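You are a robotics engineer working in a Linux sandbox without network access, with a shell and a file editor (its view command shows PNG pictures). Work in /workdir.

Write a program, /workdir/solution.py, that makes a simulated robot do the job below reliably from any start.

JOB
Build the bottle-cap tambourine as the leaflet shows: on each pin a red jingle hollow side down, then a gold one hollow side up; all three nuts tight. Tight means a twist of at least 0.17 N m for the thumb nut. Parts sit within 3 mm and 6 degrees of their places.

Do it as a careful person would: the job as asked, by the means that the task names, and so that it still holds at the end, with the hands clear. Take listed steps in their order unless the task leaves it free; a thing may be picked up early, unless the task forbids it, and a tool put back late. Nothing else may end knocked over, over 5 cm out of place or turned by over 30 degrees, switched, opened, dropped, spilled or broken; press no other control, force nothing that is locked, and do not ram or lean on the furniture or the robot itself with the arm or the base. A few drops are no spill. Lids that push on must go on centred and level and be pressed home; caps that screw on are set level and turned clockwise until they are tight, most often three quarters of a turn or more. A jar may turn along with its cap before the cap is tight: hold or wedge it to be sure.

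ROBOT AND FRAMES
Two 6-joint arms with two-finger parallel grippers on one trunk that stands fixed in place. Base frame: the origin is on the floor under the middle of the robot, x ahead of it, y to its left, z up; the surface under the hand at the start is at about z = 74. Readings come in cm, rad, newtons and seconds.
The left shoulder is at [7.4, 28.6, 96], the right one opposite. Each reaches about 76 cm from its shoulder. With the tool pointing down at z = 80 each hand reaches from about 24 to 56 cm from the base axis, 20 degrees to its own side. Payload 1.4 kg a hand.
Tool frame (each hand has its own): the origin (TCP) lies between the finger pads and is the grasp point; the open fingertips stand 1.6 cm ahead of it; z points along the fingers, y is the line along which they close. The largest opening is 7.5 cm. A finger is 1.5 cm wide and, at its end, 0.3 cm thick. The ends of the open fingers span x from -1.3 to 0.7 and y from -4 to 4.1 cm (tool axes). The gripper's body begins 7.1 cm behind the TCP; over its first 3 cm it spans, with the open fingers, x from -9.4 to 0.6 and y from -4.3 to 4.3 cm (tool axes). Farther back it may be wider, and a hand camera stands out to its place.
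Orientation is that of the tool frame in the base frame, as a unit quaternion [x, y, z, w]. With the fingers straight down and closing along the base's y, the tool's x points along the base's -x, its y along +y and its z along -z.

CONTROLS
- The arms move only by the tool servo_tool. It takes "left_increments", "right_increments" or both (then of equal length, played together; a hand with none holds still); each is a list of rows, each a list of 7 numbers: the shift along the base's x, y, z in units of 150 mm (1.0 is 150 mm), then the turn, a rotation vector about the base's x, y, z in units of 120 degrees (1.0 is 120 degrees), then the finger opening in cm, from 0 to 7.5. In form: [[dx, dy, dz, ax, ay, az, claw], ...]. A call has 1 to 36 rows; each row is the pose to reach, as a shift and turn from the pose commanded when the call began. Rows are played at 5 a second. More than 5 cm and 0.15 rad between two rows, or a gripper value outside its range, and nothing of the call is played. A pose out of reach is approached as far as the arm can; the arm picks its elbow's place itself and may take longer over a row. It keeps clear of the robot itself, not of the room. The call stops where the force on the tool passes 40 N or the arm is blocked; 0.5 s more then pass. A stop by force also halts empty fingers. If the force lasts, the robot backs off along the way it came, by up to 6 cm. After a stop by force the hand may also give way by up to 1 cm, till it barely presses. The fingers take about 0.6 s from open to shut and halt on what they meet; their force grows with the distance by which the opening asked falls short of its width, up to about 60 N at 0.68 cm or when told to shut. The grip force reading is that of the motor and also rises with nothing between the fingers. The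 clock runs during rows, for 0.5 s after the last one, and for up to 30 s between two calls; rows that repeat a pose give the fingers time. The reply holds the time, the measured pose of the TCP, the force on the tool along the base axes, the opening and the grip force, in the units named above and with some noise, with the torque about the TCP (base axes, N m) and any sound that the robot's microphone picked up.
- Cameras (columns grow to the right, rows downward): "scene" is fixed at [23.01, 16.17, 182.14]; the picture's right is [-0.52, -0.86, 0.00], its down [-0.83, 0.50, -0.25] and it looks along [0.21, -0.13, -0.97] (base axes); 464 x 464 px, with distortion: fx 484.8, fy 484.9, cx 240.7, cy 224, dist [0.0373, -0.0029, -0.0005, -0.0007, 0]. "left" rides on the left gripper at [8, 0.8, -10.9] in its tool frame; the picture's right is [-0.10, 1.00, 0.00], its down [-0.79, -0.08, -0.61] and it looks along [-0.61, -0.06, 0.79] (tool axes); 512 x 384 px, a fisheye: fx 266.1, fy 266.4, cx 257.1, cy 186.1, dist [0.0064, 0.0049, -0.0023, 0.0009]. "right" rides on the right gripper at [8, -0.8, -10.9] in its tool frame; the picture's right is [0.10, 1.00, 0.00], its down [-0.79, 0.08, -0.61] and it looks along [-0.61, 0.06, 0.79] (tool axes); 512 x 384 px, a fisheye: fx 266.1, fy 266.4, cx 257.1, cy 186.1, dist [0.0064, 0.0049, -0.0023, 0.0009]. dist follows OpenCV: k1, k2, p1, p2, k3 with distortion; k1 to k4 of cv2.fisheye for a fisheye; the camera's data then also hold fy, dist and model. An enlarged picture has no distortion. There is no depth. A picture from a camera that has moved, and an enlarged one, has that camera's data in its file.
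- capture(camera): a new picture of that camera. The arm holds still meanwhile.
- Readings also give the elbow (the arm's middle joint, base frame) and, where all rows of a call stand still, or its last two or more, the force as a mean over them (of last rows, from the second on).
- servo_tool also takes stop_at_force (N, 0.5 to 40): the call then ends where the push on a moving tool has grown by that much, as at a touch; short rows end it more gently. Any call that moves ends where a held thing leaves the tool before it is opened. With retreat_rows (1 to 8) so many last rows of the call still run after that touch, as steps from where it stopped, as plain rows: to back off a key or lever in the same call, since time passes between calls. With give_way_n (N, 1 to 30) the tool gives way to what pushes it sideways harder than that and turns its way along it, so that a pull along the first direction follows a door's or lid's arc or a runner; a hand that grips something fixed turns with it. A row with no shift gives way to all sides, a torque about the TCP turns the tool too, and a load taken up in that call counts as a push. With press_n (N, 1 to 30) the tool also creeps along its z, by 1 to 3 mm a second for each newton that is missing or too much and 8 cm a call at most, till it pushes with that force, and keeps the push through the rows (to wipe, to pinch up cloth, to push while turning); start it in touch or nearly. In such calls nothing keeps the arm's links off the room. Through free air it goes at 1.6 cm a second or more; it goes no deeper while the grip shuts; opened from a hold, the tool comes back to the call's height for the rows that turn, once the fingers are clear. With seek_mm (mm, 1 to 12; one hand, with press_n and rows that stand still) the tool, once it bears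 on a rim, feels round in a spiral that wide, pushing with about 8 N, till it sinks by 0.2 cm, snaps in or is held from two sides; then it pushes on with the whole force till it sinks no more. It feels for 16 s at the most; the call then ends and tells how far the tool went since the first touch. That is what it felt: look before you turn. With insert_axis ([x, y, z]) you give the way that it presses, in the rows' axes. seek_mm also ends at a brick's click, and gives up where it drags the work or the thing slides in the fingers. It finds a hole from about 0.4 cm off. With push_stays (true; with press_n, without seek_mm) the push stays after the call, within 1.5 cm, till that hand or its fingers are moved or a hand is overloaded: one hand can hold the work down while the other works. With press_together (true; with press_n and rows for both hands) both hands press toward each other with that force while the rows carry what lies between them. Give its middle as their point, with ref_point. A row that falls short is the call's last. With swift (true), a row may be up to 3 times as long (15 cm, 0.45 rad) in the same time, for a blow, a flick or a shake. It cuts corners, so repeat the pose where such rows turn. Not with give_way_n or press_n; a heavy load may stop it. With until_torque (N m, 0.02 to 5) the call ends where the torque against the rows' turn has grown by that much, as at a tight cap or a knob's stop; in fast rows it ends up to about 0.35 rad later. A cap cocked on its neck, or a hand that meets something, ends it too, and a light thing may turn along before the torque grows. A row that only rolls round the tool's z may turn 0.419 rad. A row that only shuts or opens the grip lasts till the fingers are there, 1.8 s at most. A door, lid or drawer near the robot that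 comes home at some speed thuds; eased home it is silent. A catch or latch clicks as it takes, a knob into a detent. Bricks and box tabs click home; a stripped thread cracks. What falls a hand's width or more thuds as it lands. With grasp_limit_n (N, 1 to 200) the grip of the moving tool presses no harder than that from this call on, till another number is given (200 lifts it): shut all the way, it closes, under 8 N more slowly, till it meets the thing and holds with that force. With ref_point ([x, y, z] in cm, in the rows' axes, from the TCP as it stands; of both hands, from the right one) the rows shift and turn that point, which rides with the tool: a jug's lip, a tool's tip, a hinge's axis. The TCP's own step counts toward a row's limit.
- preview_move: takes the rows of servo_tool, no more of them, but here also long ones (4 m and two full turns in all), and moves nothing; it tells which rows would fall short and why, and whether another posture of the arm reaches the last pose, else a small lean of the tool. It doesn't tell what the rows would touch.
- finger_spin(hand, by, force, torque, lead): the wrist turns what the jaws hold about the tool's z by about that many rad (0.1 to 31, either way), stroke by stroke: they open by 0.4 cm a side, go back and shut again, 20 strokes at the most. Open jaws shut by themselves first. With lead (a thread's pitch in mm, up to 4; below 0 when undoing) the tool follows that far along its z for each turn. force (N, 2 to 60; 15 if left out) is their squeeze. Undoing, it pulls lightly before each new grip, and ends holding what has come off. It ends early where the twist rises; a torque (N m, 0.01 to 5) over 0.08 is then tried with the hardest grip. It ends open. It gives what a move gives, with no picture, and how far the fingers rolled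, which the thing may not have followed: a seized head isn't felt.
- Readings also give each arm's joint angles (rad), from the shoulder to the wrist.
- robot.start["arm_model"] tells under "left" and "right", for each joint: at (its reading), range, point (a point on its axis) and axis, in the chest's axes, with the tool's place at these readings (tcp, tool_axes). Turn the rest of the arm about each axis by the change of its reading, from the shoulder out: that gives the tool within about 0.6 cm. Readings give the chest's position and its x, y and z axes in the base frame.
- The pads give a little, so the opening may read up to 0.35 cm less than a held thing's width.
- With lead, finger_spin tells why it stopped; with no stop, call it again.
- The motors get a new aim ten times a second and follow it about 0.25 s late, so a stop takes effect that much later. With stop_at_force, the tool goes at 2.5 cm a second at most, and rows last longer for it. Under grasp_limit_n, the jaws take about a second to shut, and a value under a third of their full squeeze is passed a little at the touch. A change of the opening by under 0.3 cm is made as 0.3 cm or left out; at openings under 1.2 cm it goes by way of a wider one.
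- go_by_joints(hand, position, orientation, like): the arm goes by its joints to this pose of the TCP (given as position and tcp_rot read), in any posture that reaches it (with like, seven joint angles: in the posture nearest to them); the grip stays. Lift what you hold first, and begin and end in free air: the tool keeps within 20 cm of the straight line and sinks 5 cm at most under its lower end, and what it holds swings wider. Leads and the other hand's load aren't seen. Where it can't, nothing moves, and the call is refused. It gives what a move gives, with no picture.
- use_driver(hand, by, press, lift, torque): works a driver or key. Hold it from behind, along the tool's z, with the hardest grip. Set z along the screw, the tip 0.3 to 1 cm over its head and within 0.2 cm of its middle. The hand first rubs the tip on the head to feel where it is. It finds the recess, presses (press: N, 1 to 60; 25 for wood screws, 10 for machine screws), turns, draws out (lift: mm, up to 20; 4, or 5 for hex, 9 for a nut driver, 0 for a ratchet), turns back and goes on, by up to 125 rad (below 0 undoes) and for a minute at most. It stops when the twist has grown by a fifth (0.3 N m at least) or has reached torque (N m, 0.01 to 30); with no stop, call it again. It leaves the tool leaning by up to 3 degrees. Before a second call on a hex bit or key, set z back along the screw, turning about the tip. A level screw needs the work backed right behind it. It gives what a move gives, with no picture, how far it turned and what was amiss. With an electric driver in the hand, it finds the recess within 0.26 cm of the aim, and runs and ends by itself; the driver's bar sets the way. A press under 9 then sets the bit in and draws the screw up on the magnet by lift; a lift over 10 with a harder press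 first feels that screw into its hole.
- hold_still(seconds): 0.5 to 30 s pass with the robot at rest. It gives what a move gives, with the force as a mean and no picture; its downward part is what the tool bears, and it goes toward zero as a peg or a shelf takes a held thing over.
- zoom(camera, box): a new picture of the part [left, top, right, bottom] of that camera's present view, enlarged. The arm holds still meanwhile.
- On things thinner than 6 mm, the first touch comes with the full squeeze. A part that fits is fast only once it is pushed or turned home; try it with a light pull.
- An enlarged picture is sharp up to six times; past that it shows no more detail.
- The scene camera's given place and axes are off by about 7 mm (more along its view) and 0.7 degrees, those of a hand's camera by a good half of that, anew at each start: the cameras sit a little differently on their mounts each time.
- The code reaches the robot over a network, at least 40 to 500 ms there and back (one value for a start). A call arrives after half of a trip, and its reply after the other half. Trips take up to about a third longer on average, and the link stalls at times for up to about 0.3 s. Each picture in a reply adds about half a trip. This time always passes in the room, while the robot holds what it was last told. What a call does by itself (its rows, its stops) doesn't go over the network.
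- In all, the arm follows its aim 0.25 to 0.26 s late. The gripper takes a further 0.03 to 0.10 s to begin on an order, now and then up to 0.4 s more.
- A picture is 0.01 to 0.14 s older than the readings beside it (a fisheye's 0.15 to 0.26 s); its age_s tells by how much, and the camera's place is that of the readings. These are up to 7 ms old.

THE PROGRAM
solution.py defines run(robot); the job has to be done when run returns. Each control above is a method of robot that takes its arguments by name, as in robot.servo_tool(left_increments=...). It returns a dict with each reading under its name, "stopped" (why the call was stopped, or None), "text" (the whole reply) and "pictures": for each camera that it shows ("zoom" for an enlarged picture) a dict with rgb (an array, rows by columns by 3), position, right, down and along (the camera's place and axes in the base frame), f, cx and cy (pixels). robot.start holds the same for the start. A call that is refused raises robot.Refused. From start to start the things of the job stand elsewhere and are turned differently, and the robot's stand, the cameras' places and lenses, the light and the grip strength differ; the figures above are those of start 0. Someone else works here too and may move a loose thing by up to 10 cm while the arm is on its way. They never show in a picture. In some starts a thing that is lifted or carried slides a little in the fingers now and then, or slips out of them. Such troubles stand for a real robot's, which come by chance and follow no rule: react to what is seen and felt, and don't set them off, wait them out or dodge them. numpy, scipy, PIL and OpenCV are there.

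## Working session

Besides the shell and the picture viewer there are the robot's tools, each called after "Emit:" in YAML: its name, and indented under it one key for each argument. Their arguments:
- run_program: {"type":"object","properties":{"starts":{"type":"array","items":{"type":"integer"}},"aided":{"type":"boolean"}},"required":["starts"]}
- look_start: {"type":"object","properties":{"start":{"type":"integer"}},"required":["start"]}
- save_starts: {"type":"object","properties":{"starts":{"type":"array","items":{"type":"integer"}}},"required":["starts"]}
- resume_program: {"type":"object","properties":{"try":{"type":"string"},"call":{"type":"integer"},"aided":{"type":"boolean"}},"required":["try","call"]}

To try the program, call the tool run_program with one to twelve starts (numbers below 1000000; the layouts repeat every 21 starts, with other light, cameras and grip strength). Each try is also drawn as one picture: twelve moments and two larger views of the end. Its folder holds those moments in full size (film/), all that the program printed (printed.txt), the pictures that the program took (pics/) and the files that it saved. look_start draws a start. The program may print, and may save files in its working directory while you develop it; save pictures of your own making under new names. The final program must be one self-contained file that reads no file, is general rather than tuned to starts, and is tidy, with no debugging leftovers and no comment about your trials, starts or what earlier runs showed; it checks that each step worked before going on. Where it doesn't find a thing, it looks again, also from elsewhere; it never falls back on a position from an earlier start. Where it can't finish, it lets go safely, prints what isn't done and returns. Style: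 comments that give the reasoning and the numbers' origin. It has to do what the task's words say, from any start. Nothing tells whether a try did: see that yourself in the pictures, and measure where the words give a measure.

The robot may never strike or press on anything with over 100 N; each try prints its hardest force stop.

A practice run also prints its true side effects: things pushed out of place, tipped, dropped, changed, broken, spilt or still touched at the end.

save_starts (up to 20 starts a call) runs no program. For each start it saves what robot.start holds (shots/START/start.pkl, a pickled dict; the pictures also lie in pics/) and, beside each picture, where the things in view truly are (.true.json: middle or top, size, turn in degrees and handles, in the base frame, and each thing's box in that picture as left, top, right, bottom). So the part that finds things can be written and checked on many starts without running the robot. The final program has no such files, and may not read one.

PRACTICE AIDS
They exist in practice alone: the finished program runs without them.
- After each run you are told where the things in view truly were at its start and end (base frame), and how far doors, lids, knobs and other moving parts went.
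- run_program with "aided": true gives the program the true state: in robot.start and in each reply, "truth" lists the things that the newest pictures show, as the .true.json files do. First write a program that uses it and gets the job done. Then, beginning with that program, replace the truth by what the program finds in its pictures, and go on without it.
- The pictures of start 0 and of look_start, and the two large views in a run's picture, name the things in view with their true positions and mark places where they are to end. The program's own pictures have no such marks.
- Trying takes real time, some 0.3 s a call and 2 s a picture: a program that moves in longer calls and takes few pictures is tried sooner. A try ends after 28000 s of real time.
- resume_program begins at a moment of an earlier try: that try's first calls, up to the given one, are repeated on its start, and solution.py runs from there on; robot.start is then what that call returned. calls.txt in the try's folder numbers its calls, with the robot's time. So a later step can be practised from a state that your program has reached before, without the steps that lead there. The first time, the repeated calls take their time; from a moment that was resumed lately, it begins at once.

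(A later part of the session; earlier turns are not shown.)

```bash
cd /workdir && sed -n 238,300p src/50_job.py; cat src/10_base.py src/38_room.py src/35_calibration.py
```

```text
            if not aimed:
                continue
            R = arm.pose_at(arm.sunk(arm.q, point, tip[2]))[:3, :3]
            entry = pose(R, tip - R @ point)
            self.pending = kind, k
            arm.sink(point, tip[2] - 0.5, raised(entry, -0.9))
            log("   down", apply(arm.pose, point) - tip, arm.reply[arm.name + "_force"])
            if apply(arm.pose, point)[2] < tip[2] - 0.55:       # a part that stands on the tip reads 0.2 to 0.3 lower
                return entry, tip
            log("   BLOCKED")
            retries.pop(0)
            arm.move(raised(arm.pose, 1.2), pace=0.6, free=False)
        raise Trouble("the %s does not go onto its post" % kind.name)

    def fit_part(self, kind, k):
        """Take a waiting part and put it on post k."""
        if not self.loose[kind]:
            raise Trouble("a %s is missing" % kind.name)
        self.bring_hoop_near()
        # Leaning more than 0.5 rad, the camera is too low to judge the post's place; a stretched arm can't be aimed finely.
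        lasts = [b for b in self.stances(kind, apply(self.hoop, post_at(k) + RELEASE[kind] * UP))
                 if b.lean <= 0.5 and b.arm.bend(raised(b.pose, 5)) > 0.62]
        place = min(self.loose[kind], key=lambda p: apart(p, self.hoop[:3, 3]))
        for _ in range(3):
            if kind is NUT and not self.stances(kind, place):
                place = self.draw_near(place)
        plan = self.pair_up(self.stances(kind, place), lasts)
        if not plan:
            self.ferry(kind, place, lambda spot: any(a.bend(kind.grip(spot, a.bearing(spot), lean)) > 0.7 for a, lean in like(lasts)))
            place = self.loose[kind][-1]
            plan = self.pair_up(self.stances(kind, place), lasts)
        if not plan:
            raise Trouble("no hand can bring the %s to its post" % kind.name)
        arm = plan[0].arm
        self.pick(kind, place, plan[0])
        log("   to post", k, "roll %.1f" % (plan[1].yaw - arm.bearing(plan[1].pose[:3, 3])))
        entry, tip = self.thread(k, plan[1])
        if kind is not NUT:
            arm.move(raised(entry, RELEASE[kind] + kind.mouth - post_high(k)), pace=0.5, free=False)
        self.let_go()
        arm.move(raised(entry, 1.0), pace=1.2, rest=1)
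        seat = tip + (SEAT[kind] + 0.5 * (kind is NUT) - post_high(k)) * UP
        if np.linalg.norm(self.find_part(arm, kind, seat, 0.8) - seat) > 0.8:
            raise Trouble("the %s does not sit on its post" % kind.name)
        self.fitted[kind].append(k)
        self.pending = None

    # -- the hoop as a whole

    def work_place(self):
        """Where the hoop should lie: the right hand serves all posts, and the left brings the teal hoop.

        Returns that place and the loose parts that stand in the way there.
        """
        here = self.hoop[:3, 3]
        need = min(HOOP_OUTER + 1, self.room_at(here)[0] - 0.3)
        best = (np.inf, here, [])
        for goal in [here] + [np.array([x, y, HOOP_TOP]) for x in range(37, 56) for y in range(-15, 16)]:
            way = np.linspace(here, goal, 12)
            far = max(0, apart(goal, self.right.base) - 47) + max(0, apart(goal, self.left.base) - 54)
            cost = far + 0.1 * apart(goal, here) + 2 * (goal is not here)
            if cost < best[0] and self.room_at(way).min() > need:
                in_way = [(kind, p) for kind, p in self.on_table() if goal is not here and min(apart(p, w) for w in way[1:]) < HOOP_OUTER + 3]
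from contextlib import suppress
from functools import cache, cached_property
from itertools import product

import cv2
import numpy as np
from scipy import ndimage
from scipy.optimize import least_squares, nnls
from scipy.spatial.transform import Rotation

TABLE = 74.0
UP = np.array([0.0, 0.0, 1.0])

# The kit's measures (cm). Eight posts stand 45 degrees apart; counted from a bolt they are:
BOLTS, PINS = (0, 3, 6), (1, 2, 4, 5, 7)
HOOP_OUTER, HOOP_INNER, HOOP_THICK, POST_RING = 10.0, 6.6, 0.9, 8.3
BOLT_HIGH, BOLT_RADIUS, PIN_HIGH, PIN_RADIUS = 4.4, 0.28, 2.7, 0.17
HOOP_TOP, TRAY_TOP, STAND_TOP = TABLE + HOOP_THICK, TABLE + 0.9, TABLE + 1.5
FINGERTIP = 1.6         # from the TCP to the ends of the fingers


class Trouble(Exception):
    """A step that could not be done."""


class Stopped(Trouble):
    """A move that ended early."""


# ---------------------------------------------------------------- geometry

def turn(vector):
    return cv2.Rodrigues(np.asarray(vector, float))[0]


def turn_of(R):
    return Rotation.from_matrix(R).as_rotvec()


def pose(R, p):
    T = np.eye(4)
    T[:3, :3], T[:3, 3] = R, p
    return T


def flat_pose(p, yaw=0.0):
    return pose(turn([0, 0, yaw]), p)


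def shifted(T, by):
    return pose(T[:3, :3], T[:3, 3] + by)


def raised(T, by):
    return shifted(T, by * UP)


def at_height(T, z):
    return raised(T, z - T[2, 3])


def inverse(T):
    return pose(T[:3, :3].T, -T[:3, :3].T @ T[:3, 3])


def apply(T, points):
    return np.asarray(points, float) @ T[:3, :3].T + T[:3, 3]


def squared_up(R):
    u, _, vt = np.linalg.svd(R)
    return u @ vt


def gap(A, B):
    """Shift and turn that lead from pose B to pose A."""
    return np.r_[A[:3, 3] - B[:3, 3], turn_of(A[:3, :3] @ B[:3, :3].T)]


def between(A, B, share):
    d = gap(B, A) * share
    return pose(turn(d[3:]) @ A[:3, :3], A[:3, 3] + d[:3])


def yaw_of(T):
    return np.arctan2(T[1, 0], T[0, 0])


def heading(angle):
    return np.array([np.cos(angle), np.sin(angle), 0.0])


def wrapped(angle, period=2 * np.pi):
    return (angle + period / 2) % period - period / 2


def apart(a, b):
    """Distance on the table."""
    return np.hypot(a[0] - b[0], a[1] - b[1])


def hand_axes(yaw, lean=0.0):
    """Fingers down, closing level; the hand camera looks toward yaw and the fingertips lean that way."""
    return turn([0, 0, yaw]) @ turn([0, -lean, 0]) @ np.diag([-1.0, 1.0, -1.0])


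def camera_pose(picture):
    axes = np.array([picture["right"], picture["down"], picture["along"]], float).T
    return pose(squared_up(axes), picture["position"])



# ---------------------------------------------------------------- room for the hand

@cache
def hand_points(opening):
    """Points on the hand's outside (tool frame). The fingers are plates that flare away from the camera."""
    points = [[x, y, -7.1] for x in np.linspace(-9.4, 0.6, 8) for y in np.linspace(-4.3, 4.3, 7)]
    points += [[x, y, z] for x, z in ((8, -10.7), (9.6, -12.4)) for y in (-2, 0, 2)]
    for z in np.linspace(FINGERTIP, -5, 10):
        far, thick = (np.interp(z, [-5, -4, -2.5, 0, FINGERTIP], v) for v in ([-9.4, -7, -4.8, -2.7, -1.3], [2.2, 1.8, 1.3, 0.7, 0.3]))
        for x in np.arange(0.7, far - 0.1, -0.5):
            points += [[x, side * (opening / 2 + y), z] for side in (1, -1) for y in (0, thick / 2, thick)]
    return np.array(points)


WRIST = np.array([[*(6.5 * heading(a))[:2], z] for z in (-18, -26) for a in np.arange(8) * np.pi / 4])


def near_trunk(T):
    """Whether a hand at T comes so far back that the arm may meet the robot itself."""
    return apply(T, hand_points(0))[:, 0].min() < 22


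def ring_discs(centre, top):
    """Obstacles are upright discs: x, y, radius, height of the top."""
    return [[*(centre + POST_RING * heading(a))[:2], 1.7, top] for a in np.arange(0, 2 * np.pi, 0.15)]


def clearance(points, discs):
    """The least distance of any point from any disc, sideways or upward."""
    discs = np.reshape(discs, (-1, 4))
    sideways = np.linalg.norm(points[:, None, :2] - discs[:, :2], axis=2) - discs[:, 2]
    return np.maximum(sideways, points[:, 2:] - discs[:, 3]).min(initial=np.inf)

# ---------------------------------------------------------------- calibration

TIP_X, TIP_Z, TIP_SPAN = 0.61, 1.27, 7.83     # the open fingertips' ends as the camera sees them (tool frame)


def find_fingertips(views):
    """The point between the open fingertips in the camera's frame, from equal zooms of different backgrounds."""
    view, given = views[0], views[0].arm.given_mount
    bright = np.max([v.layer("light") for v in views], axis=0)      # only the fingers stay dark in all
    rays = []
    for side in (1, -1):
        x, y = np.meshgrid(np.arange(-2.5, 2, 0.01), np.arange(-1.6, 1.6, 0.01), indexing="ij")
        patch = apply(inverse(given), np.stack([x + TIP_X, y + side * TIP_SPAN / 2, np.full_like(x, TIP_Z)], -1))
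        light = np.nan_to_num(sample(bright, view.pixels(patch)), nan=1)
        level = (np.percentile(light, 4) + np.percentile(light[x > 0], 40)) / 2
        labels = ndimage.label(light < level)[0]
        finger = labels == np.bincount(labels[:60][labels[:60] > 0], minlength=2).argmax()
        end = finger & (x > x[finger].max() - 0.15)
        rays.append(patch[end].mean(0) / np.linalg.norm(patch[end].mean(0)))
    across = TIP_SPAN * given[1, :3]
    lengths = np.linalg.lstsq(np.c_[rays[0], -rays[1]], across, rcond=None)[0]
    return (rays[0] * lengths[0] + rays[1] * lengths[1]) / 2


def calibrate(arms, sightings):
    """Find each arm's joint errors and camera tilt such that all sightings of each hoop agree and lie level.

    sightings maps the height of a hoop's top to its fits. Returns each fit's misfit in standard deviations.
    """
    spread = np.r_[[0.03] * 6, [0.008] * 4, [0.003] * 3]     # rad: offsets of a few degrees, sag, camera tilt
    usual = np.r_[[0] * 6, 0.012, 0, 0.01, 0.01, [0] * 3]     # the weight bends the arm down
    fits = [(z, fit) for z, group in sightings.items() for fit in group]
    roots = []
    for _, fit in fits:
        eye = inverse(fit.local)[:3, 3]
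        doubt = np.linalg.inv(fit.certainty + np.eye(6)) * 4 + np.diag(np.r_[[0.06] * 3, [0.002] * 3] ** 2)    # backlash
        doubt[:3, :3] += np.outer(eye, eye) * (eye @ eye) * (0.06 / fit.view.focal[0]) ** 2     # range, from the size
        roots.append(np.linalg.cholesky(np.linalg.inv(doubt)).T)
    levels = [z for z, group in sightings.items() if group]

    def misfits(x):
        for arm, own in zip(arms, x[:26].reshape(2, 13) * spread + usual):
            R = turn(own[10:]) @ arm.given_mount[:3, :3]
            arm.errors, arm.mount = own[:10], pose(R, [TIP_X, 0, TIP_Z] - R @ arm.fingertips)
        centres = dict(zip(levels, x[26:].reshape(-1, 2)))
        return np.array([root @ gap(inverse(flat_pose([*centres[z], z], yaw_of(fit.pose))) @ fit.pose, np.eye(4))
                         for (z, fit), root in zip(fits, roots)])

    def cost(x):
        m = misfits(x)
        soft = (1 + (m * m).sum(1, keepdims=True) / 25) ** -0.35     # a wrong fit mustn't spoil the rest
        return np.r_[(m * soft).ravel(), x[:26]]

    start = np.r_[np.zeros(26), *[np.median([f.pose[:2, 3] for f in sightings[z]], axis=0) for z in levels]]
    return np.linalg.norm(misfits(least_squares(cost, start, xtol=1e-4, ftol=1e-4).x), axis=1)
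```

```bash
cd /workdir && cat src/30_arm.py; cat harness.py
```

```text
# ---------------------------------------------------------------- arms

JOINTS = [0, 1, 3, 4, 5, 6]     # the third entry of the readings is no joint
# Every exact move ends with the joints turning this way, so friction and backlash always sit on the
# same side. Joints 2 to 4 turn as they do when the hand sinks; 1 and 5 push the fingertips to
# opposite sides, as do 3 and 4, so a small correction in any direction needs no reversal.
FORWARD = np.array([1.0, 1.0, 1.0, -1.0, 1.0, 1.0])
RUN_UP = np.array([0.016, 0.022, 0.020, 0.016, 0.016, 0.016])   # rad; twice the backlash and more
FRICTION = np.array([0.007, 0.022, 0.013, 0.013, 0.012, 0.012])  # rad that a joint trails; refined on the way


class Arm:
    """One arm. All poses taken and given are true ones: the readings with the calibration applied."""

    def __init__(self, robot, name):
        start = robot.start
        model = start["arm_model"][name]
        chest = np.array(start["chest axes"]).T
        origin = np.array(start["chest position"])
        self.robot, self.name = robot, name
        self.side = 1 if name == "left" else -1
        self.q0 = np.array(model["at"])[JOINTS]
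        self.limits = np.array(model["range"])[JOINTS].T
        self.points = np.array(model["point"])[JOINTS] @ chest.T + origin
        self.axes = np.array(model["axis"])[JOINTS] @ chest.T
        self.axes /= np.linalg.norm(self.axes, axis=1)[:, None]
        self.tool0 = pose(squared_up(chest @ np.array(model["tool_axes"]).T), chest @ model["tcp"] + origin)
        self.base = self.points[0]
        self.roll_sense = np.sign(self.axes[5, 2])
        self.given_mount = inverse(self.tool0) @ camera_pose(start["pictures"][name])
        self.mount = self.given_mount.copy()
        self.errors = np.zeros(10)
        self.forward = FORWARD * [1, 1, 1, 1, -self.side, 1]
        self.trail = np.array([FRICTION, FRICTION])     # when turning down, when turning up
        self.sense = np.zeros(6)
        self.q = self.q0.copy()
        self.command = self.tool0.copy()
        self.lost = False
        self.opening = 7.5
        self.take(start)
        self.lens = View(self, start["pictures"][name])

    # -- kinematics

    def chain(self, q):
        """Tool pose and Jacobian at joint angles q."""
        R, p = np.eye(3), np.zeros(3)
        points, axes = np.zeros((6, 3)), np.zeros((6, 3))
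        for i in range(6):
            points[i], axes[i] = R @ self.points[i] + p, R @ self.axes[i]
            R = R @ turn(self.axes[i] * (q[i] - self.q0[i]))
            p = points[i] - R @ self.points[i]
        T = pose(R, p) @ self.tool0
        return T, np.vstack([np.cross(axes, T[:3, 3] - points).T, axes.T])

    def solve(self, T, q):
        """Joint angles for a tool pose, and by how much they miss it (cm; 1 rad counts as 20)."""
        weights = np.array([1, 1, 1, 20, 20, 20.0])
        for _ in range(50):
            at, J = self.chain(q)
            miss = gap(T, at) * weights
            if np.abs(miss).max() < 3e-4:
                break
            J = J * weights[:, None]
            step = np.linalg.solve(J.T @ J + 0.02 * np.eye(6), J.T @ miss)
            q = np.clip(q + step * min(1, 0.3 / np.abs(step).max()), *self.limits)
        return q, np.abs(miss).max()

    def misreading(self, q):
        """True minus read joint angles: an offset each, and sag in step with the weight's lever."""
        levers = [np.sin(q[1]), np.sin(q[1] + q[2]), np.sin(q[1] + q[2] + q[3]), np.cos(q[4])]
        return self.errors[:6] + np.r_[0, self.errors[6:] * levers, 0]

    def pose_at(self, q):
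        return self.chain(q + self.misreading(q))[0]

    def joints_for(self, T):
        """Read joint angles that put the tool truly at T; None where the arm has no room to work there."""
        bearing = self.bearing(T[:3, 3])
        roll = wrapped(np.arctan2(-T[0, 1], T[1, 1]) - bearing)
        true, miss = self.solve(T, np.array([-self.side * bearing, 0.6, 1.4, 1.0, 1.57, self.roll_sense * roll]))
        q = true - self.misreading(true - self.misreading(true))
        # The margins leave room for run-up and friction lead; the elbow must not lock straight.
        roomy = np.all(q > self.limits[0] + [0.05, 0.05, 0.25, 0.05, 0.05, 0.05]) and np.all(q < self.limits[1] - 0.05)
        return q if miss < 0.02 and roomy else None

    def bend(self, *poses):
        """The least bend of the elbow (rad) at these poses; 0 if the arm does not get to one of them."""
        least = np.pi
        for T in poses:
            q = self.joints_for(T)
            if q is None:
                return 0.0
            least = min(least, q[2])
        return least

    def bearing(self, point):
        return np.arctan2(point[1] - self.base[1], point[0] - self.base[0])

    @property
    def pose(self):
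        return self.pose_at(self.q)

    # -- motion

    def take(self, reply):
        """Keep the readings. Joints (0.1 degree steps) and pose (0.1 mm, 1 mrad) are merged by their precision."""
        self.reply = reply
        n = self.name
        self.width = reply[n + "_width"]
        self.read = pose(Rotation.from_quat(reply[n + "_tcp_rot"]).as_matrix(), reply[n + "_position"])
        q = np.radians(np.round(np.degrees(reply[n + "_joint angles"]), 1))[JOINTS]
        at, J = self.chain(q)
        weights = 1 / np.array([0.01, 0.01, 0.01, 0.001, 0.001, 0.001])
        J = J * weights[:, None]
        self.q = q + np.linalg.solve(J.T @ J + np.eye(6) / 0.0005 ** 2, J.T @ (gap(self.read, at) * weights))

    def rows(self, poses):
        scale = [15.0] * 3 + [np.radians(120)] * 3
        return {self.name + "_increments": [[*map(float, gap(T, self.command) / scale), float(self.opening)] for T in poses]}

    def send(self, aims, **options):
        """Play commanded poses, cut into rows and calls that servo_tool accepts. Any stop is trouble."""
        poses, last = [], self.command
        for T in aims:
            d = gap(T, last) / (3 if options.get("swift") else 1)
            parts = int(max(np.linalg.norm(d[:3]) / 4.8, np.linalg.norm(d[3:]) / 0.145)) + 1
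            poses += [between(last, T, (k + 1) / parts) for k in range(parts)]
            last = T
        for first in range(0, len(poses), 36):
            batch = poses[first:first + 36]
            reply = self.robot.servo_tool(**self.rows(batch), **options)
            self.take(reply)
            self.command = batch[-1]
            if reply["stopped"] or "out of reach" in reply["text"]:
                log("   ARM", reply["stopped"], [line for line in reply["text"].split("\n") if "out of reach" in line])
                self.lost, self.sense = True, np.zeros(6)
                if reply["stopped"]:
                    self.command = self.read
                raise Stopped(reply["stopped"] or "the %s arm fell short" % self.name)

    def regain_track(self):
        """After a stop the commanded pose is unknown. go_by_joints takes an absolute one; it needs free air."""
        if self.lost:
            T = self.read
            self.take(self.robot.go_by_joints(hand=self.name, position=T[:3, 3].tolist(),
                                              orientation=Rotation.from_matrix(T[:3, :3]).as_quat().tolist(),
                                              like=list(self.reply[self.name + "_joint angles"])))
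            self.command, self.sense, self.lost = T, np.zeros(6), False

    def rise(self, z, pace=2.0):
        """Straight up to height z at least; where the command is unknown, by steps from wherever it is."""
        if not self.lost and self.pose[2, 3] < z - 0.5:
            self.move(at_height(self.pose, z), pace=pace, free=False)
        for _ in range(3):
            if self.lost and self.pose[2, 3] < z - 1:
                with suppress(Stopped):
                    self.send([raised(self.command, z - self.pose[2, 3])])
        self.regain_track()

    def has_room(self, *poses):
        """Whether the robot would go through these poses without meeting itself."""
        joints = [self.joints_for(T) for T in poses]
        if any(q is None for q in joints):
            return False
        text = self.robot.preview_move(**self.rows([self.chain(q)[0] for q in joints]))["text"]
        return "short" not in text

    @staticmethod
    def load(q):
        """The shoulder's friction grows with the weight's lever."""
        return np.array([1, 0.6 + 0.6 * np.sin(q[1]), 1, 1, 1, 1])

    def lead(self, q):
        """How far each command has to be ahead of its joint; a resting joint's lies midway, so it can't creep."""
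        down, up = self.trail * self.load(q)
        return (up - down) / 2 + self.sense * (up + down) / 2

    def follow(self, path, rest=0, free=True, **options):
        """Run through joint angles, each joint's command leading by what its friction makes it trail.

        After rest rows the leads are taken back, so that nothing creeps on while a picture is taken.
        """
        aims, last, run, self.sense = [], self.q, np.zeros(6), np.zeros(6)
        for q in path:
            moving = np.abs(q - last) > 0.003
            sense = np.where(moving, np.sign(q - last), self.sense)
            run = np.where(sense == self.sense, run, 0) + np.abs(q - last) * moving
            self.sense, last = sense, np.where(moving, q, last)
            aims.append(self.chain(q + self.lead(q))[0])
        sense = self.sense
        if rest:
            self.sense = np.zeros(6)
            aims += aims[-1:] * rest + [self.chain(path[-1] + self.lead(path[-1]))[0]]
        self.send(aims, **options)
        if free and rest and not self.lost:
            short = np.clip((path[-1] - self.q) * sense, -0.012, 0.012) * (run > 0.012)
            self.trail[(sense > 0).astype(int), range(6)] += 0.25 * short

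    def relax(self):
        """Bring the command back to where the arm is, so that it doesn't spring when the fingers open."""
        self.follow([self.q], free=False)

    def path_through(self, poses, pace, q=None):
        """Joint angles along straight lines, at pace cm a row, eased at both ends."""
        q = self.q if q is None else q
        corners = [self.pose_at(q), *poses]
        lengths = [max(np.linalg.norm(d[:3]), 30 * np.linalg.norm(d[3:]), 1e-3)
                   for d in (gap(b, a) for a, b in zip(corners, corners[1:]))]
        marks = np.r_[0, np.cumsum(lengths)]
        rows = int(np.ceil(marks[-1] / pace * 1.2)) + 1
        s = np.arange(1, rows + 1) / rows
        path = []
        for at in marks[-1] * (0.4 * s + 0.6 * s * s * (3 - 2 * s)):
            leg = min(np.searchsorted(marks, at) - 1, len(lengths) - 1)
            T = between(corners[leg], corners[leg + 1], (at - marks[leg]) / lengths[leg])
            true = self.solve(T, q + self.misreading(q))[0]
            q = true - self.misreading(true - self.misreading(q))
            q = np.clip(q, self.limits[0] + [0.03, 0.03, 0.2, 0.03, 0.03, 0.03], self.limits[1] - 0.03)
            path.append(q)
        return path

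    def move(self, *poses, pace=3.5, rest=0, free=True):
        self.follow(self.path_through(poses, pace), rest, free)

    def run_in(self, goal, joints=1):
        """The end of an exact move: the chosen joints come to their goal turning forward."""
        return [goal - joints * self.forward * RUN_UP * (1 - share) for share in (0, 0, 0.35, 0.65, 0.85, 1)]

    def arrive(self, *poses, pace=3.5):
        """Move through poses and come to rest at the last one."""
        goal = self.joints_for(poses[-1])
        if goal is None:
            raise Trouble("the %s arm cannot reach %s" % (self.name, np.round(poses[-1][:3, 3], 1)))
        end = self.run_in(goal)
        self.follow(self.path_through([*poses[:-1], self.pose_at(end[0])], pace) + end[1:], rest=2)

    def come_down(self, T, height):
        """Stop that high over T and sink straight onto it; the slanting run-in of arrive would brush a part."""
        self.arrive(raised(T, height), pace=1.5)
        for _ in range(2):
            self.move(T, pace=0.6, rest=2, free=False)
            miss = gap(self.pose, T)[:3]
            log("   grip off", miss)
            if np.linalg.norm(miss) < 0.2:
                break
        if np.linalg.norm(miss) > 0.8:
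            raise Trouble("the %s fingers meet something on their way down" % self.name)

    def way_to(self, T, z):
        """Poses that lead to T over height z. The joints' halfway pose makes the wrist roll the way it can."""
        above = at_height(T, max(z, T[2, 3]))
        goal = self.joints_for(above)
        if goal is None:
            raise Trouble("the %s arm cannot reach %s" % (self.name, np.round(T[:3, 3], 1)))
        start, middle = self.pose, self.pose_at((self.q + goal) / 2)
        if apart(start[:3, 3], T[:3, 3]) < 3 and abs(self.q[5] - goal[5]) < 0.3:
            return [at_height(T, max(start[2, 3], T[2, 3])), T]
        return [at_height(P, max(z, P[2, 3])) for P in (start, middle)] + [above, T]

    # The last centimetre onto a post is made by the shoulder alone. With several joints turning, each
    # sticks and slips in its own time and the hand wobbles by 1 to 3 mm; one joint's arc is always the same.

    def sunk(self, q, point, z):
        """Joint angles after the shoulder has brought a point of the tool's frame to height z."""
        for _ in range(2):
            step = np.eye(6)[1] * 0.01
            here, there = (apply(self.pose_at(a), point)[2] for a in (q, q + step))
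            q = q + step * (z - here) / (there - here)
        return q

    def landing(self, q, points, targets):
        """By how much (level, cm) the shoulder's arc would bring each point beside its target."""
        return np.array([(apply(self.pose_at(self.sunk(q, p, t[2])), p) - t)[:2] for p, t in zip(points, targets)])

    def aim(self, points, targets, within):
        """Trim the wrist till the points would land on their targets; the finest joints that can do it are used.

        The wrist's pitch comes to rest about 0.7 mm off its goal, at random, so strokes are repeated till one hits.
        """
        def height():
            return (apply(self.pose, points) - targets)[:, 2].mean()

        floor = height() / 2
        for trial in range(12):
            miss = self.landing(self.q, points, targets)
            if height() < floor:        # the other joints creep a little with each stroke
                return False
            if np.linalg.norm(miss, axis=1).max() < within * (1 + trial / 12):
                return True
            effects = np.array([(self.landing(self.q + 0.01 * e, points, targets) - miss).ravel() * 100 for e in np.eye(6)[3:]]).T
            for joints in ([2], [1], [0], [1, 2], [0, 2], [0, 1], [0, 1, 2]):
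                step = np.zeros(3)
                step[joints] = np.linalg.lstsq(effects[:, joints], -miss.ravel(), rcond=None)[0]
                left = np.linalg.norm(miss + (effects @ step).reshape(-1, 2), axis=1).max()
                if left < 0.7 * within and np.abs(step).max() < 0.07:
                    break
            step = np.r_[0, 0, 0, step]
            if np.abs(step).max() > 0.07:
                return False
            self.follow(self.run_in(self.q + step, step != 0), rest=2)
        return False

    def sink(self, point, z, then):
        """The shoulder lowers a point to height z, and the whole arm goes on to the pose then."""
        low = self.sunk(self.q, point, z)
        arc = list(np.linspace(self.q, low, int(abs(low[1] - self.q[1]) / 0.008) + 3)[1:])
        self.follow(arc + [low] + self.path_through([then], 0.4, low), rest=1, free=False)

    def fingers(self, opening, **options):
        self.opening = opening
        self.send([self.command], **options)

    def grip(self, force, width):
        """Shut the fingers on a thing that wide; the pads give by up to 0.35 cm."""
        self.fingers(0, grasp_limit_n=force)
        log("   width", self.width, self.reply[self.name + "_grip_force"])
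        if not width - 0.45 < self.width < width + 0.12:
            raise Trouble("the %s fingers shut at %.1f cm instead of %.1f" % (self.name, self.width, width))

    # -- sight

    def capture(self):
        return View(self, self.robot.capture(camera=self.name)["pictures"][self.name])

    def zoom(self, middle, half):
        """Enlarge the square around a pixel, kept inside the picture."""
        u, v = np.clip(middle, half, np.array(self.lens.rgb.shape[1::-1]) - half)
        box = [int(round(x)) for x in (u - half, v - half, u + half, v + half)]
        return View(self, self.robot.zoom(camera=self.name, box=box)["pictures"]["zoom"])

    def zoom_on(self, point, half):
        return self.zoom(self.lens.pixels(apply(inverse(self.pose @ self.mount), point)), half)

"""Development only: taping, checkpoints and resuming."""
import sys; sys.path.insert(0,'/workdir')
import pickle, io, traceback, numpy as np, core
from tape import Tape, End
np.set_printoptions(precision=2,suppress=True,linewidth=200)
KINDS=lambda:{k.name:k for k in vars(core).values() if isinstance(k,core.Kind)}
class P(pickle.Pickler):
    def persistent_id(s,o):
        if isinstance(o,Tape): return 'robot'
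        if isinstance(o,core.Kind): return o.name
class U(pickle.Unpickler):
    def persistent_load(s,i): return s.robot if i=='robot' else KINDS()[i]
def _getstate(v):
    d=dict(v.__dict__); d['layers']={}; return d
core.View.__getstate__=_getstate
def load(path,robot):
    u=U(open(path,'rb')); u.robot=robot; return u.load()
def go(robot,resume=None,body=None,quiet=True,cap=0):
    """resume: (run dir, call)."""
    tape=Tape(robot); tape.cap=cap; base=resume[1] if resume else 0
    lf=open('log.txt','w')
    def log(*w):
        print('[%d]'%(base+tape.i),*w,file=lf,flush=True)
        if not quiet: print(*w)
    def checkpoint(job):
        with open('ck_%d.pkl'%(base+tape.i),'wb') as f: P(f).dump(job)
        log('checkpoint')
    core.log=log; core.checkpoint=checkpoint
    job=load('/workdir/runs/%s/ck_%d.pkl'%resume,tape) if resume else core.Job(tape)
    with open('ck_start.pkl','wb') as f: P(f).dump(job)
    try: (body or core.Job.build)(job)
    except End: log('CAP'); print('cap')
    except Exception:
        log(traceback.format_exc()); print(traceback.format_exc().strip().split('\n')[-1][:200])
    return job
def offline(d,body=None,upto=None,quiet=True,keep=lambda f:True):
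    """Replay a run's tape through the present code; returns the job and all fits made."""
    tape=Tape(None,d+'/tape.pkl',upto or 0); fits=[]
    init=core.Fit.__init__
    def spy(s,view,shape,*a,**k):
        init(s,view,shape,*a,**k); s.shape=shape; s.call=tape.i; s.args=(a,k); s.model=[e for e in shape(core.inverse(s.local)[:3,3])]
        for o in fits[-3:]:
            if o.view is not view: o.view.layers={}
        if keep(s): fits.append(s)
    core.Fit.__init__=spy; core.log=(lambda *w:None) if quiet else (lambda *w:print('[%d]'%tape.i,*w))
    job=load(d+'/ck_start.pkl',tape)
    try: (body or core.Job.build)(job)
    except End: pass
    except Exception: traceback.print_exc()
    core.Fit.__init__=init
    return job,fits
```

```bash
cd /workdir && cat src/20_vision.py
```

```text
# ---------------------------------------------------------------- pictures

def ramp(x, low, high):
    return np.clip((x - low) / (high - low), 0, 1)


def sample(image, uv):
    """Values at pixel positions (any shape, last axis u, v); NaN outside the picture."""
    uv = np.asarray(uv, np.float32)
    flat = np.atleast_3d(uv) if uv.ndim == 3 else uv.reshape(1, -1, 2)
    values = cv2.remap(image, flat[..., 0], flat[..., 1], cv2.INTER_LINEAR,
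                       borderMode=cv2.BORDER_CONSTANT, borderValue=(np.nan,) * 4)
    return values.reshape(uv.shape[:-1] + image.shape[2:])


class View:
    """A hand camera's picture, with the joint angles it was taken at."""

    def __init__(self, arm, picture):
        self.arm, self.q, self.rgb = arm, arm.q.copy(), picture["rgb"]
        self.focal = np.array([picture["f"], picture.get("fy", picture["f"])])
        self.middle = np.array([picture["cx"], picture["cy"]])
        self.fisheye = np.array(picture["dist"][:4]) if picture.get("model") == "fisheye" else None
        self.layers = {}

    @property
    def pose(self):
        return self.arm.pose_at(self.q) @ self.arm.mount

    def bend(self, angle):
        return angle * (1 + np.polyval(np.r_[self.fisheye[::-1], 0], angle * angle))

    def pixels(self, points):
        """Pixels of points given in the camera's frame."""
        xy, z = points[..., :2], points[..., 2:]
        if self.fisheye is None:
            return xy / np.maximum(z, 1e-3) * self.focal + self.middle
        r = np.linalg.norm(xy, axis=-1, keepdims=True) + 1e-9
        return xy / r * self.bend(np.minimum(np.arctan2(r, z), 1.6)) * self.focal + self.middle

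    def project(self, points):
        return self.pixels(apply(inverse(self.pose), points))

    def rays(self, uv):
        """Directions, in the camera's frame, of pixels."""
        xy = (np.asarray(uv, float) - self.middle) / self.focal
        r = np.linalg.norm(xy, axis=-1, keepdims=True) + 1e-9
        if self.fisheye is None:
            angle = np.arctan(r)
        else:
            angles = np.linspace(0, 1.6, 200)
            angle = np.interp(r, self.bend(angles), angles)
        return np.concatenate([xy / r * np.sin(angle), np.cos(angle)], -1)

    def on_level(self, uv, z):
        """Where pixels lie on the level plane at height z."""
        T = self.pose
        rays = self.rays(uv) @ T[:3, :3].T
        return T[:3, 3] + rays * (z - T[2, 3]) / np.minimum(rays[..., 2:], -0.05)

    def layer(self, name):
        """Colour layers; the table is (1, 1, 1), which takes out the camera's cast and gain."""
        if name not in self.layers:
            self.layers[name] = LAYERS[name](self.layer, self).astype(np.float32)
        return self.layers[name]


# warm is (R - B) / sum and rosy (R - G) / sum. Pale wood lies near (0.12, 0.05), brass and gold at
# (0.33, 0.10), the beads at (0.20, 0.13), the red jingles at (0.45, 0.45) and teal at (-0.2, -0.2).
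LAYERS = {
    "colour": lambda get, view: view.rgb / view.arm.grey,
    "light": lambda get, view: get("colour").mean(2),
    "bright": lambda get, view: 1.5 * np.log(get("light") + 0.05),
    "contrast": lambda get, view: get("colour") @ np.array([[1, 0.7, 0.12], [0, -0.7, 0.12], [-1, 0, 0.12]]),
    "warm": lambda get, view: get("colour") @ [1, 0, -1] / (3 * get("light") + 0.15),
    "rosy": lambda get, view: get("colour") @ [1, -1, 0] / (3 * get("light") + 0.15),
    "hue": lambda get, view: get("rosy") / np.maximum(get("warm"), 0.03),
    "plain": lambda get, view: ramp(np.hypot(get("warm"), get("rosy")), 0.08, 0.025),
    "table": lambda get, view: ramp(np.hypot(get("warm"), get("rosy")), 0.045, 0.025) * ramp(get("light"), 0.3, 0.4),
    "wood": lambda get, view: ramp(get("warm"), 0.02, 0.08) * ramp(get("rosy"), 0.2, 0.14),
    "teal": lambda get, view: ramp(get("rosy"), -0.04, -0.12) * ramp(get("warm") - get("rosy"), -0.14, -0.08),
    "not teal": lambda get, view: 1 - get("teal"),
    "red": lambda get, view: ramp(get("rosy"), 0.12, 0.25) * ramp(get("hue"), 0.7, 0.85),
    "gold": lambda get, view: ramp(get("warm") - 1.2 * get("rosy"), 0.07, 0.16),
    "brown": lambda get, view: ramp(get("rosy"), 0.025, 0.08) * ramp(get("hue"), 0.42, 0.56) * ramp(get("rosy"), 0.3, 0.22),
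}


def table_grey(views):
    """The commonest near-grey colour where the views look at the middle of the work area."""
    x, y = np.meshgrid(np.arange(38, 62.0), np.arange(-40, 40.0))
    points = np.stack([x, y, np.full_like(x, TABLE)], -1)
    rgb = np.vstack([sample(v.rgb.astype(np.float32), v.project(points)).reshape(-1, 3) for v in views])
    rgb = rgb[np.nan_to_num(rgb.mean(1)) > 80]
    tint = rgb @ np.array([[1, 1], [0, -1], [-1, 0]]) / rgb.sum(1, keepdims=True)
    counts = np.histogram2d(*tint.T, bins=41, range=[[-0.082, 0.082]] * 2)[0]
    peak = np.unravel_index(ndimage.gaussian_filter(counts, 1).argmax(), counts.shape)
    return np.median(rgb[np.abs(tint - (np.array(peak) - 20) * 0.004).max(1) < 0.012], axis=0)


# ---------------------------------------------------------------- shapes
# A shape maps the camera's place, in the thing's own frame, to sets of edge points:
# (points, tangents, outward directions, the layer that falls off going outward).

def circle(radius, z, count):
    angles = (np.arange(count) + 0.5) * 2 * np.pi / count
    out = np.c_[np.cos(angles), np.sin(angles), np.zeros(count)]
    return out * radius + z * UP, np.cross(UP, out), out


def ring_edges(eye, colour):
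    """Outline of a hoop whose top is at z = 0, and the brink above each side that the camera sees."""
    edges = []
    for radius, sign in ((HOOP_OUTER, 1), (HOOP_INNER, -1)):
        top, along, out = circle(radius, 0, 140)
        facing = sign * ((eye - top) * out).sum(1) / np.linalg.norm(eye - top, axis=1)
        edges.append((top - np.outer(facing > 0, UP * HOOP_THICK), along, sign * out, colour))
        edges.append((top[facing > 0.2], along[facing > 0.2], sign * out[facing > 0.2], "bright"))
    return edges


def rod_edges(eye, feet, radius, low, high, colour):
    """Both flanks of upright rods."""
    axis = np.array([foot + z * UP for foot in feet for z in np.arange(low, high, 0.15)]).reshape(-1, 3)
    toward = (eye - axis) * [1, 1, 0]
    level = np.maximum(np.linalg.norm(toward, axis=1, keepdims=True), radius * 1.01)
    toward, sine = toward / level, radius / level
    flanks = [sine * toward + s * np.sqrt(1 - sine ** 2) * np.cross(UP, toward) for s in (1, -1)]
    return [(axis + radius * out, np.tile(UP, (len(axis), 1)), out, colour) for out in flanks]


def turned_edges(eye, profile, colour, at=np.zeros(3), count=72):
    """Outline of a convex body of revolution: in each direction, the circle that stands out farthest."""
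    eye = eye - at
    sight = -eye / np.linalg.norm(eye)
    across = np.cross(sight, [0.01, 0.02, 1])
    across /= np.linalg.norm(across)
    ways = circle(1, 0, count)[2][:, :2] @ np.array([across, np.cross(sight, across)])
    rims = np.vstack([circle(r, z, 180)[0] for r, z in profile])
    best = rims[(((rims - eye) / ((rims - eye) @ sight)[:, None]) @ ways.T).argmax(0)]
    return [(best + at, np.cross(sight, ways), ways, colour)]


def hole_edges(radius, z, colour=None, at=np.zeros(3), count=24):
    """A deep hole is dark; through one in thin metal, something other than its colour shows."""
    rim, along, out = circle(radius, z, count)
    return [(rim + at, along, -out, colour or "bright")]


def post_at(k):
    return POST_RING * heading(k * np.pi / 4)


def post_high(k):
    return PIN_HIGH if k in PINS else BOLT_HIGH


def bolt_end_edges(eye):
    """The end of a bolt, its tip at z = 0, against the teal hoop."""
    (points, along, out, layer), = turned_edges(eye, [(0.19, 0), (0.29, -0.1)], "not teal", count=32)
    upper = out[:, 2] > 0
    return [(points[upper], along[upper], out[upper], layer)] + rod_edges(eye, [np.zeros(3)], 0.29, -1.1, -0.1, layer)


def teal_edges(eye, holes=True):
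    return ring_edges(eye, "teal") + [edge for k in range(8 * holes) for edge in hole_edges(0.375, 0, "any", post_at(k), 16)]


# ---------------------------------------------------------------- fitting shapes to pictures

def seek_edges(view, uv, normals, reach, layer, fine):
    """Along each normal, the offset (px) at which the layer falls off, and its weight.

    A fine search takes the steepest change of colour there, which blur and shading don't shift.
    """
    step = max(0.5, reach / 16)
    blur = max(1.6, reach / 12 / step)
    skip = int(round(1.5 * blur)) + 1
    s = np.arange(-int(reach / step) - skip - 1, int(reach / step) + skip + 2) * step
    lines = uv[:, None] + s[:, None] * normals[:, None]
    beside = normals[:, None, ::-1] * [1.2, -1.2]
    colour, value = (sum(sample(view.layer(name), lines + k * beside) for k in (-1, 0, 1)) / 3
                     for name in ("contrast", "light" if layer == "any" else layer))
    slope = np.linalg.norm(ndimage.gaussian_filter1d(colour if fine else 0.2 * value[..., None], blur, axis=1, order=1), axis=2) * blur
    fall = np.full_like(value, 0.5) if layer == "any" else np.roll(value, skip, 1) - np.roll(value, -skip, 1)
    peak = (slope >= np.roll(slope, 1, 1)) & (slope >= np.roll(slope, -1, 1)) & (np.abs(s) <= reach)
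    quality = np.nan_to_num(ramp(slope, 0.002, 0.012) * ramp(fall, 0.1, 0.5)) * peak
    score = quality * np.nan_to_num(np.sqrt(slope) * np.minimum(fall, 1)) * np.exp(-(s / reach) ** 2)
    rows, best = np.arange(len(uv)), np.clip(score.argmax(1), 1, len(s) - 2)
    a, b, c = (np.nan_to_num(slope[rows, best + k]) for k in (-1, 0, 1))
    offset = s[best] + 0.5 * step * np.clip((a - c) / np.minimum(a - 2 * b + c, -1e-9), -1, 1)
    return offset, quality[rows, best]


class Fit:
    """A shape's pose in a camera's frame, drawn onto the edges of the picture.

    slack is how far (cm, rad; the thing's own axes) the first guess may be off, and reach how far (cm)
    edges are sought at first. The search narrows from there to about two pixels.
    """

    def __init__(self, view, shape, guess, slack, reach, rough=0.0):
        self.view, M, moved = view, guess, np.zeros(6)
        scale = view.focal[0] / np.linalg.norm(guess[:3, 3])
        finest = max(2.0, rough * scale)
        reaches = [max(reach * scale, finest)] * 2
        while reaches[-1] > finest:
            reaches.append(max(reaches[-1] * 0.65, finest))
        prior = np.diag(1 / np.array(slack, float) ** 2)
        for reach in reaches + [finest]:
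            A, offset, quality, uv = self.measure(shape, M, reach, reach <= max(5, 1.6 * finest))
            noise, x = max(reach / 3, 0.8), np.zeros(6)
            for share in (1.2, 0.9, 0.7, 0.55, 0.5, 0.5):
                w = quality * np.clip(1 - ((offset - A @ x) / (share * reach)) ** 2, 0, 1) ** 2
                self.certainty = A.T @ (A * w[:, None]) / noise ** 2
                x = np.linalg.solve(self.certainty + prior, A.T @ (w * offset) / noise ** 2 - prior @ moved)
            M, moved = M @ pose(turn(x[3:]), x[:3]), moved + x
        self.local, self.found = M, uv[w > 0.3]
        self.share = len(self.found) / max(len(uv), 30)     # of the edge points that lie in the picture

    def measure(self, shape, M, reach, fine):
        view, rows = self.view, []
        for points, along, out, layer in shape(inverse(M)[:3, 3]):
            if not len(points) or (layer in ("bright", "any") and not fine):
                continue
            C = apply(M, points)
            uv = view.pixels(C)
            J = np.stack([(view.pixels(C + e * 1e-3) - uv) * 1e3 for e in M[:3, :3].T], -1)
            normals = np.einsum("nij,nj->ni", J, along)[:, ::-1] * [1, -1]
            normals /= np.linalg.norm(normals, axis=1, keepdims=True) + 1e-9
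            normals *= np.sign(np.einsum("nij,nj,ni->n", J, out, normals))[:, None]
            slopes = np.einsum("ni,nij->nj", normals, J)
            offset, quality = seek_edges(view, uv, normals, reach, layer, fine)
            inside = np.all((uv > 4) & (uv < np.array(view.rgb.shape[1::-1]) - 5), axis=1)
            rows.append([part[inside] for part in (np.c_[slopes, np.cross(points, slopes)], offset, quality,
                                                   uv + normals * offset[:, None])])
        return [np.concatenate(part) for part in zip(*rows)]

    @property
    def pose(self):
        return self.view.pose @ self.local


def fit_at(view, shape, T, slack, reach, rough=0.0):
    """Fit from a guess given in the base frame."""
    return Fit(view, shape, inverse(view.pose) @ T, slack, reach, rough)


# ---------------------------------------------------------------- finding things

GRID = 0.5      # cm a cell in maps of the table
GRID_X, GRID_Y = np.meshgrid(np.arange(10, 95, GRID), np.arange(-80, 80, GRID), indexing="ij")


def from_above(view, layer, z):
    """A layer laid out on the plane at height z; NaN where the picture doesn't show it."""
    return sample(view.layer(layer), view.project(np.stack([GRID_X, GRID_Y, np.full_like(GRID_X, z)], -1)))


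def spot_ring(view, colour, z):
    """Best place for a hoop of this colour, and the share of a perfect match that it has."""
    r = np.hypot(*np.meshgrid(*[np.arange(-12, 12.1, GRID)] * 2))
    band = (r > HOOP_INNER) & (r < HOOP_OUTER)
    rims = ((r > HOOP_INNER - 2.5) & (r < HOOP_INNER - 0.5), (r > HOOP_OUTER + 0.5) & (r < HOOP_OUTER + 2))
    layout = np.nan_to_num(from_above(view, colour, z))
    on, inside, outside = (cv2.filter2D(layout, -1, (m / m.sum()).astype(np.float32)) for m in (band, *rims))
    score = on - np.maximum(inside, outside)
    best = np.unravel_index(score.argmax(), score.shape)
    return np.array([GRID_X[best], GRID_Y[best], z]), score[best]


def spot_yaw(fits, capped):
    """The hoop's turn. Pins are brass and bolts colourless; on the teal hoop only the bolts or their nuts stand out."""
    angles = np.radians(np.arange(360))
    brass, steel = np.zeros(360), np.zeros(360)
    for fit in fits:
        M = fit.local @ flat_pose([0, 0, 0], -yaw_of(fit.pose))

        def along(layer, low, high, aside):
            rods = [[POST_RING * heading(a) + z * UP for z in np.linspace(low, high, 7)] for a in angles]
            values = np.nan_to_num(sample(fit.view.layer(layer), fit.view.pixels(apply(M, rods)))).mean(1)
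            return np.maximum(values - np.maximum(np.roll(values, aside), np.roll(values, -aside)), 0)

        if capped:
            steel += along("not teal", 0.4, 1.2, 14)
        else:
            brass += along("gold", 0.3, 2.4, 4)
            steel += along("plain", 0.2, 1.0, 4)
    pin = ndimage.gaussian_filter1d(brass - steel, 1, mode="wrap")
    score = sum(np.roll(pin, -45 * k) for k in PINS) - sum(np.roll(pin, -45 * k) for k in BOLTS)
    return angles[score.argmax()]


def spot_holes(view, M):
    """The turn (mod 45 degrees) of the teal hoop's eight holes: there the colour differs from that nearby."""
    points = circle(POST_RING, 0, 720)[0]
    colour = sample(view.layer("contrast"), view.pixels(apply(M, points)))
    odd = np.linalg.norm(colour - ndimage.median_filter(np.nan_to_num(colour), (41, 1), mode="wrap"), axis=1)
    odd = ndimage.uniform_filter1d(np.minimum(np.nan_to_num(odd), 0.06), 9, mode="wrap")      # a hole spans 5 degrees
    return np.radians((odd.reshape(8, 90).sum(0).argmax() + 0.5) / 2)


def scan_turn(view, M, rods, span):
    """The turn of a hoop (pose M in the camera's frame) at which most of its rods have an edge on both flanks.

    Bare steel mirrors what is around it, so only the edges' direction and spacing are used, not their sign.
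    Returns the turn and how far it stands out from the best one elsewhere.
    """
    colour = view.layer("contrast")
    across, down = (ndimage.gaussian_filter(colour, (1.1, 1.1, 0), order=order) for order in ((0, 1, 0), (1, 0, 0)))
    turns = np.arange(-span, span, 0.002)
    score = np.zeros(len(turns))
    eye = inverse(M)[:3, 3]
    for k, radius, low, high in rods:
        feet = POST_RING * np.array([heading(k * np.pi / 4 + a) for a in turns])
        aside = np.cross(UP, eye - feet)
        aside *= radius / np.linalg.norm(aside, axis=1, keepdims=True)
        heights = np.arange(low, high, 0.08)[:, None] * UP
        sides = [view.pixels(apply(M, (feet + s * aside)[:, None] + heights)) for s in (1, -1)]
        normal = sides[0] - sides[1]
        normal /= np.linalg.norm(normal, axis=2, keepdims=True)
        strengths = []
        for uv in sides:
            du, dv = (np.nan_to_num(sample(slope, uv)) for slope in (across, down))
            crossing, along = du * normal[..., :1] + dv * normal[..., 1:], du * normal[..., 1:] - dv * normal[..., :1]
            crossing, along = (np.linalg.norm(ndimage.uniform_filter1d(g, 5, axis=1), axis=2) for g in (crossing, along))
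            strength = np.maximum(crossing - 1.5 * along, 0)
            strengths.append(strength / (strength + 0.012))
        shown = np.linalg.norm(np.diff(sides[0], axis=1), axis=2).mean() / 20       # long in the picture counts more
        score += shown * (strengths[0] * strengths[1]).sum(1)
    best = score.argmax()
    return turns[best], score[best] - np.max(score[np.abs(turns - turns[best]) > 0.02], initial=0)


class Kind:
    """A small part: the circles (radius, height) of its outline and of its hole, and the height at which it waits.

    pads is the height at which it is taken, and how far the fingertips reach below that.
    mouth is the height at which a post enters its hole.
    """

    def __init__(self, name, colour, profile, hole, rest, pads, mouth=0.0):
        self.name, self.colour, self.profile, self.hole = name, colour, profile, hole
        self.rest, self.pads, self.mouth = rest, pads, mouth
        self.radius, self.high = np.max(profile, axis=0)
        self.jingle = rest > TABLE
        self.rough = 0.17 if self.jingle else 0.07      # teeth and corners stand out of the outline

    def edges(self, eye):
        edges = turned_edges(eye, self.profile, self.colour) + hole_edges(*self.hole, self.colour if self.jingle else None)
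        return edges if self.jingle else edges + rod_edges(eye, [np.zeros(3)], self.radius, 0.15, self.high, self.colour)

    def pinched_edges(self, eye):
        """Without the flanks: they sink into the pads, which would make the part seem smaller, and so farther."""
        aside = np.cross(UP, eye) / np.linalg.norm(eye[:2])
        points, along, out, layer = turned_edges(eye, self.profile, self.colour)[0]
        shown = np.abs(out @ aside) < 0.8
        return [(points[shown], along[shown], out[shown], layer), self.edges(eye)[1]]

    def grip(self, place, yaw, lean):
        """The hand's pose with its pads on a part that stands at place."""
        R = hand_axes(yaw, lean)
        corner = 0.5 * max(0, np.sin(lean)) * (place[2] < HOOP_TOP)     # on the table, only the lower corner gets down
        return pose(R, place + self.pads[0] * UP - R @ [corner, 0, FINGERTIP - self.pads[1]])


RED = Kind("red jingle", "red", [(1.57, 0), (1.41, 0.46), (1.275, 0.61)], (0.305, 0.59), 76.2, (0.1, 0.7), 0.56)
GOLD = Kind("gold jingle", "gold", [(1.275, 0), (1.41, 0.15), (1.57, 0.61)], (0.305, 0.03), 76.7, (0.5, 0.65))
BEAD = Kind("bead", "brown", [(1.0, 0), (1.0, 2.2)], (0.36, 2.2), TABLE, (1.3, 0.8))
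NUT = Kind("nut", "gold", [(1.236, 0), (1.236, 0.9)], (0.325, 0.9), TABLE, (0.55, 0.42))


def spot_parts(view, kind, z):
    """Patches of a kind's colour and size, if it lay at height z: (place, share of colourless ground around it)."""
    mask = (ndimage.gaussian_filter(view.layer(kind.colour), 0.6) > 0.5).astype(np.uint8)
    labels, _ = ndimage.label(ndimage.binary_fill_holes(mask) if view.fisheye is None else mask)
    eye, found = view.pose[:3, 3], []
    for label, box in enumerate(ndimage.find_objects(labels), 1):
        if min(box[0].start, box[1].start) < 2 or box[0].stop > mask.shape[0] - 2 or box[1].stop > mask.shape[1] - 2:
            continue
        uv = np.argwhere(labels[box] == label)[:, ::-1] + [box[1].start, box[0].start]
        if len(uv) < 12:
            continue
        place = np.r_[view.on_level(uv.mean(0), z + kind.high / 2)[:2], z]
        outline = view.project(place + turned_edges(eye - place, kind.profile, kind.colour, count=24)[0][0])
        model = cv2.convexHull(outline.astype(np.float32))
        area, middle = cv2.contourArea(model), outline.mean(0)
        within = np.mean([cv2.pointPolygonTest(model, (float(u), float(v)), True) > -1.5 for u, v in uv[::len(uv) // 40 + 1]])
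        if not (0.5 < len(uv) / max(area, 1) < 1.6 and within > 0.75):
            continue
        around = middle + (outline - middle) * (1.3 + 2 / np.sqrt(area / np.pi))
        found.append((place, np.nan_to_num(sample(view.layer("plain"), around)).mean()))
    return found
```

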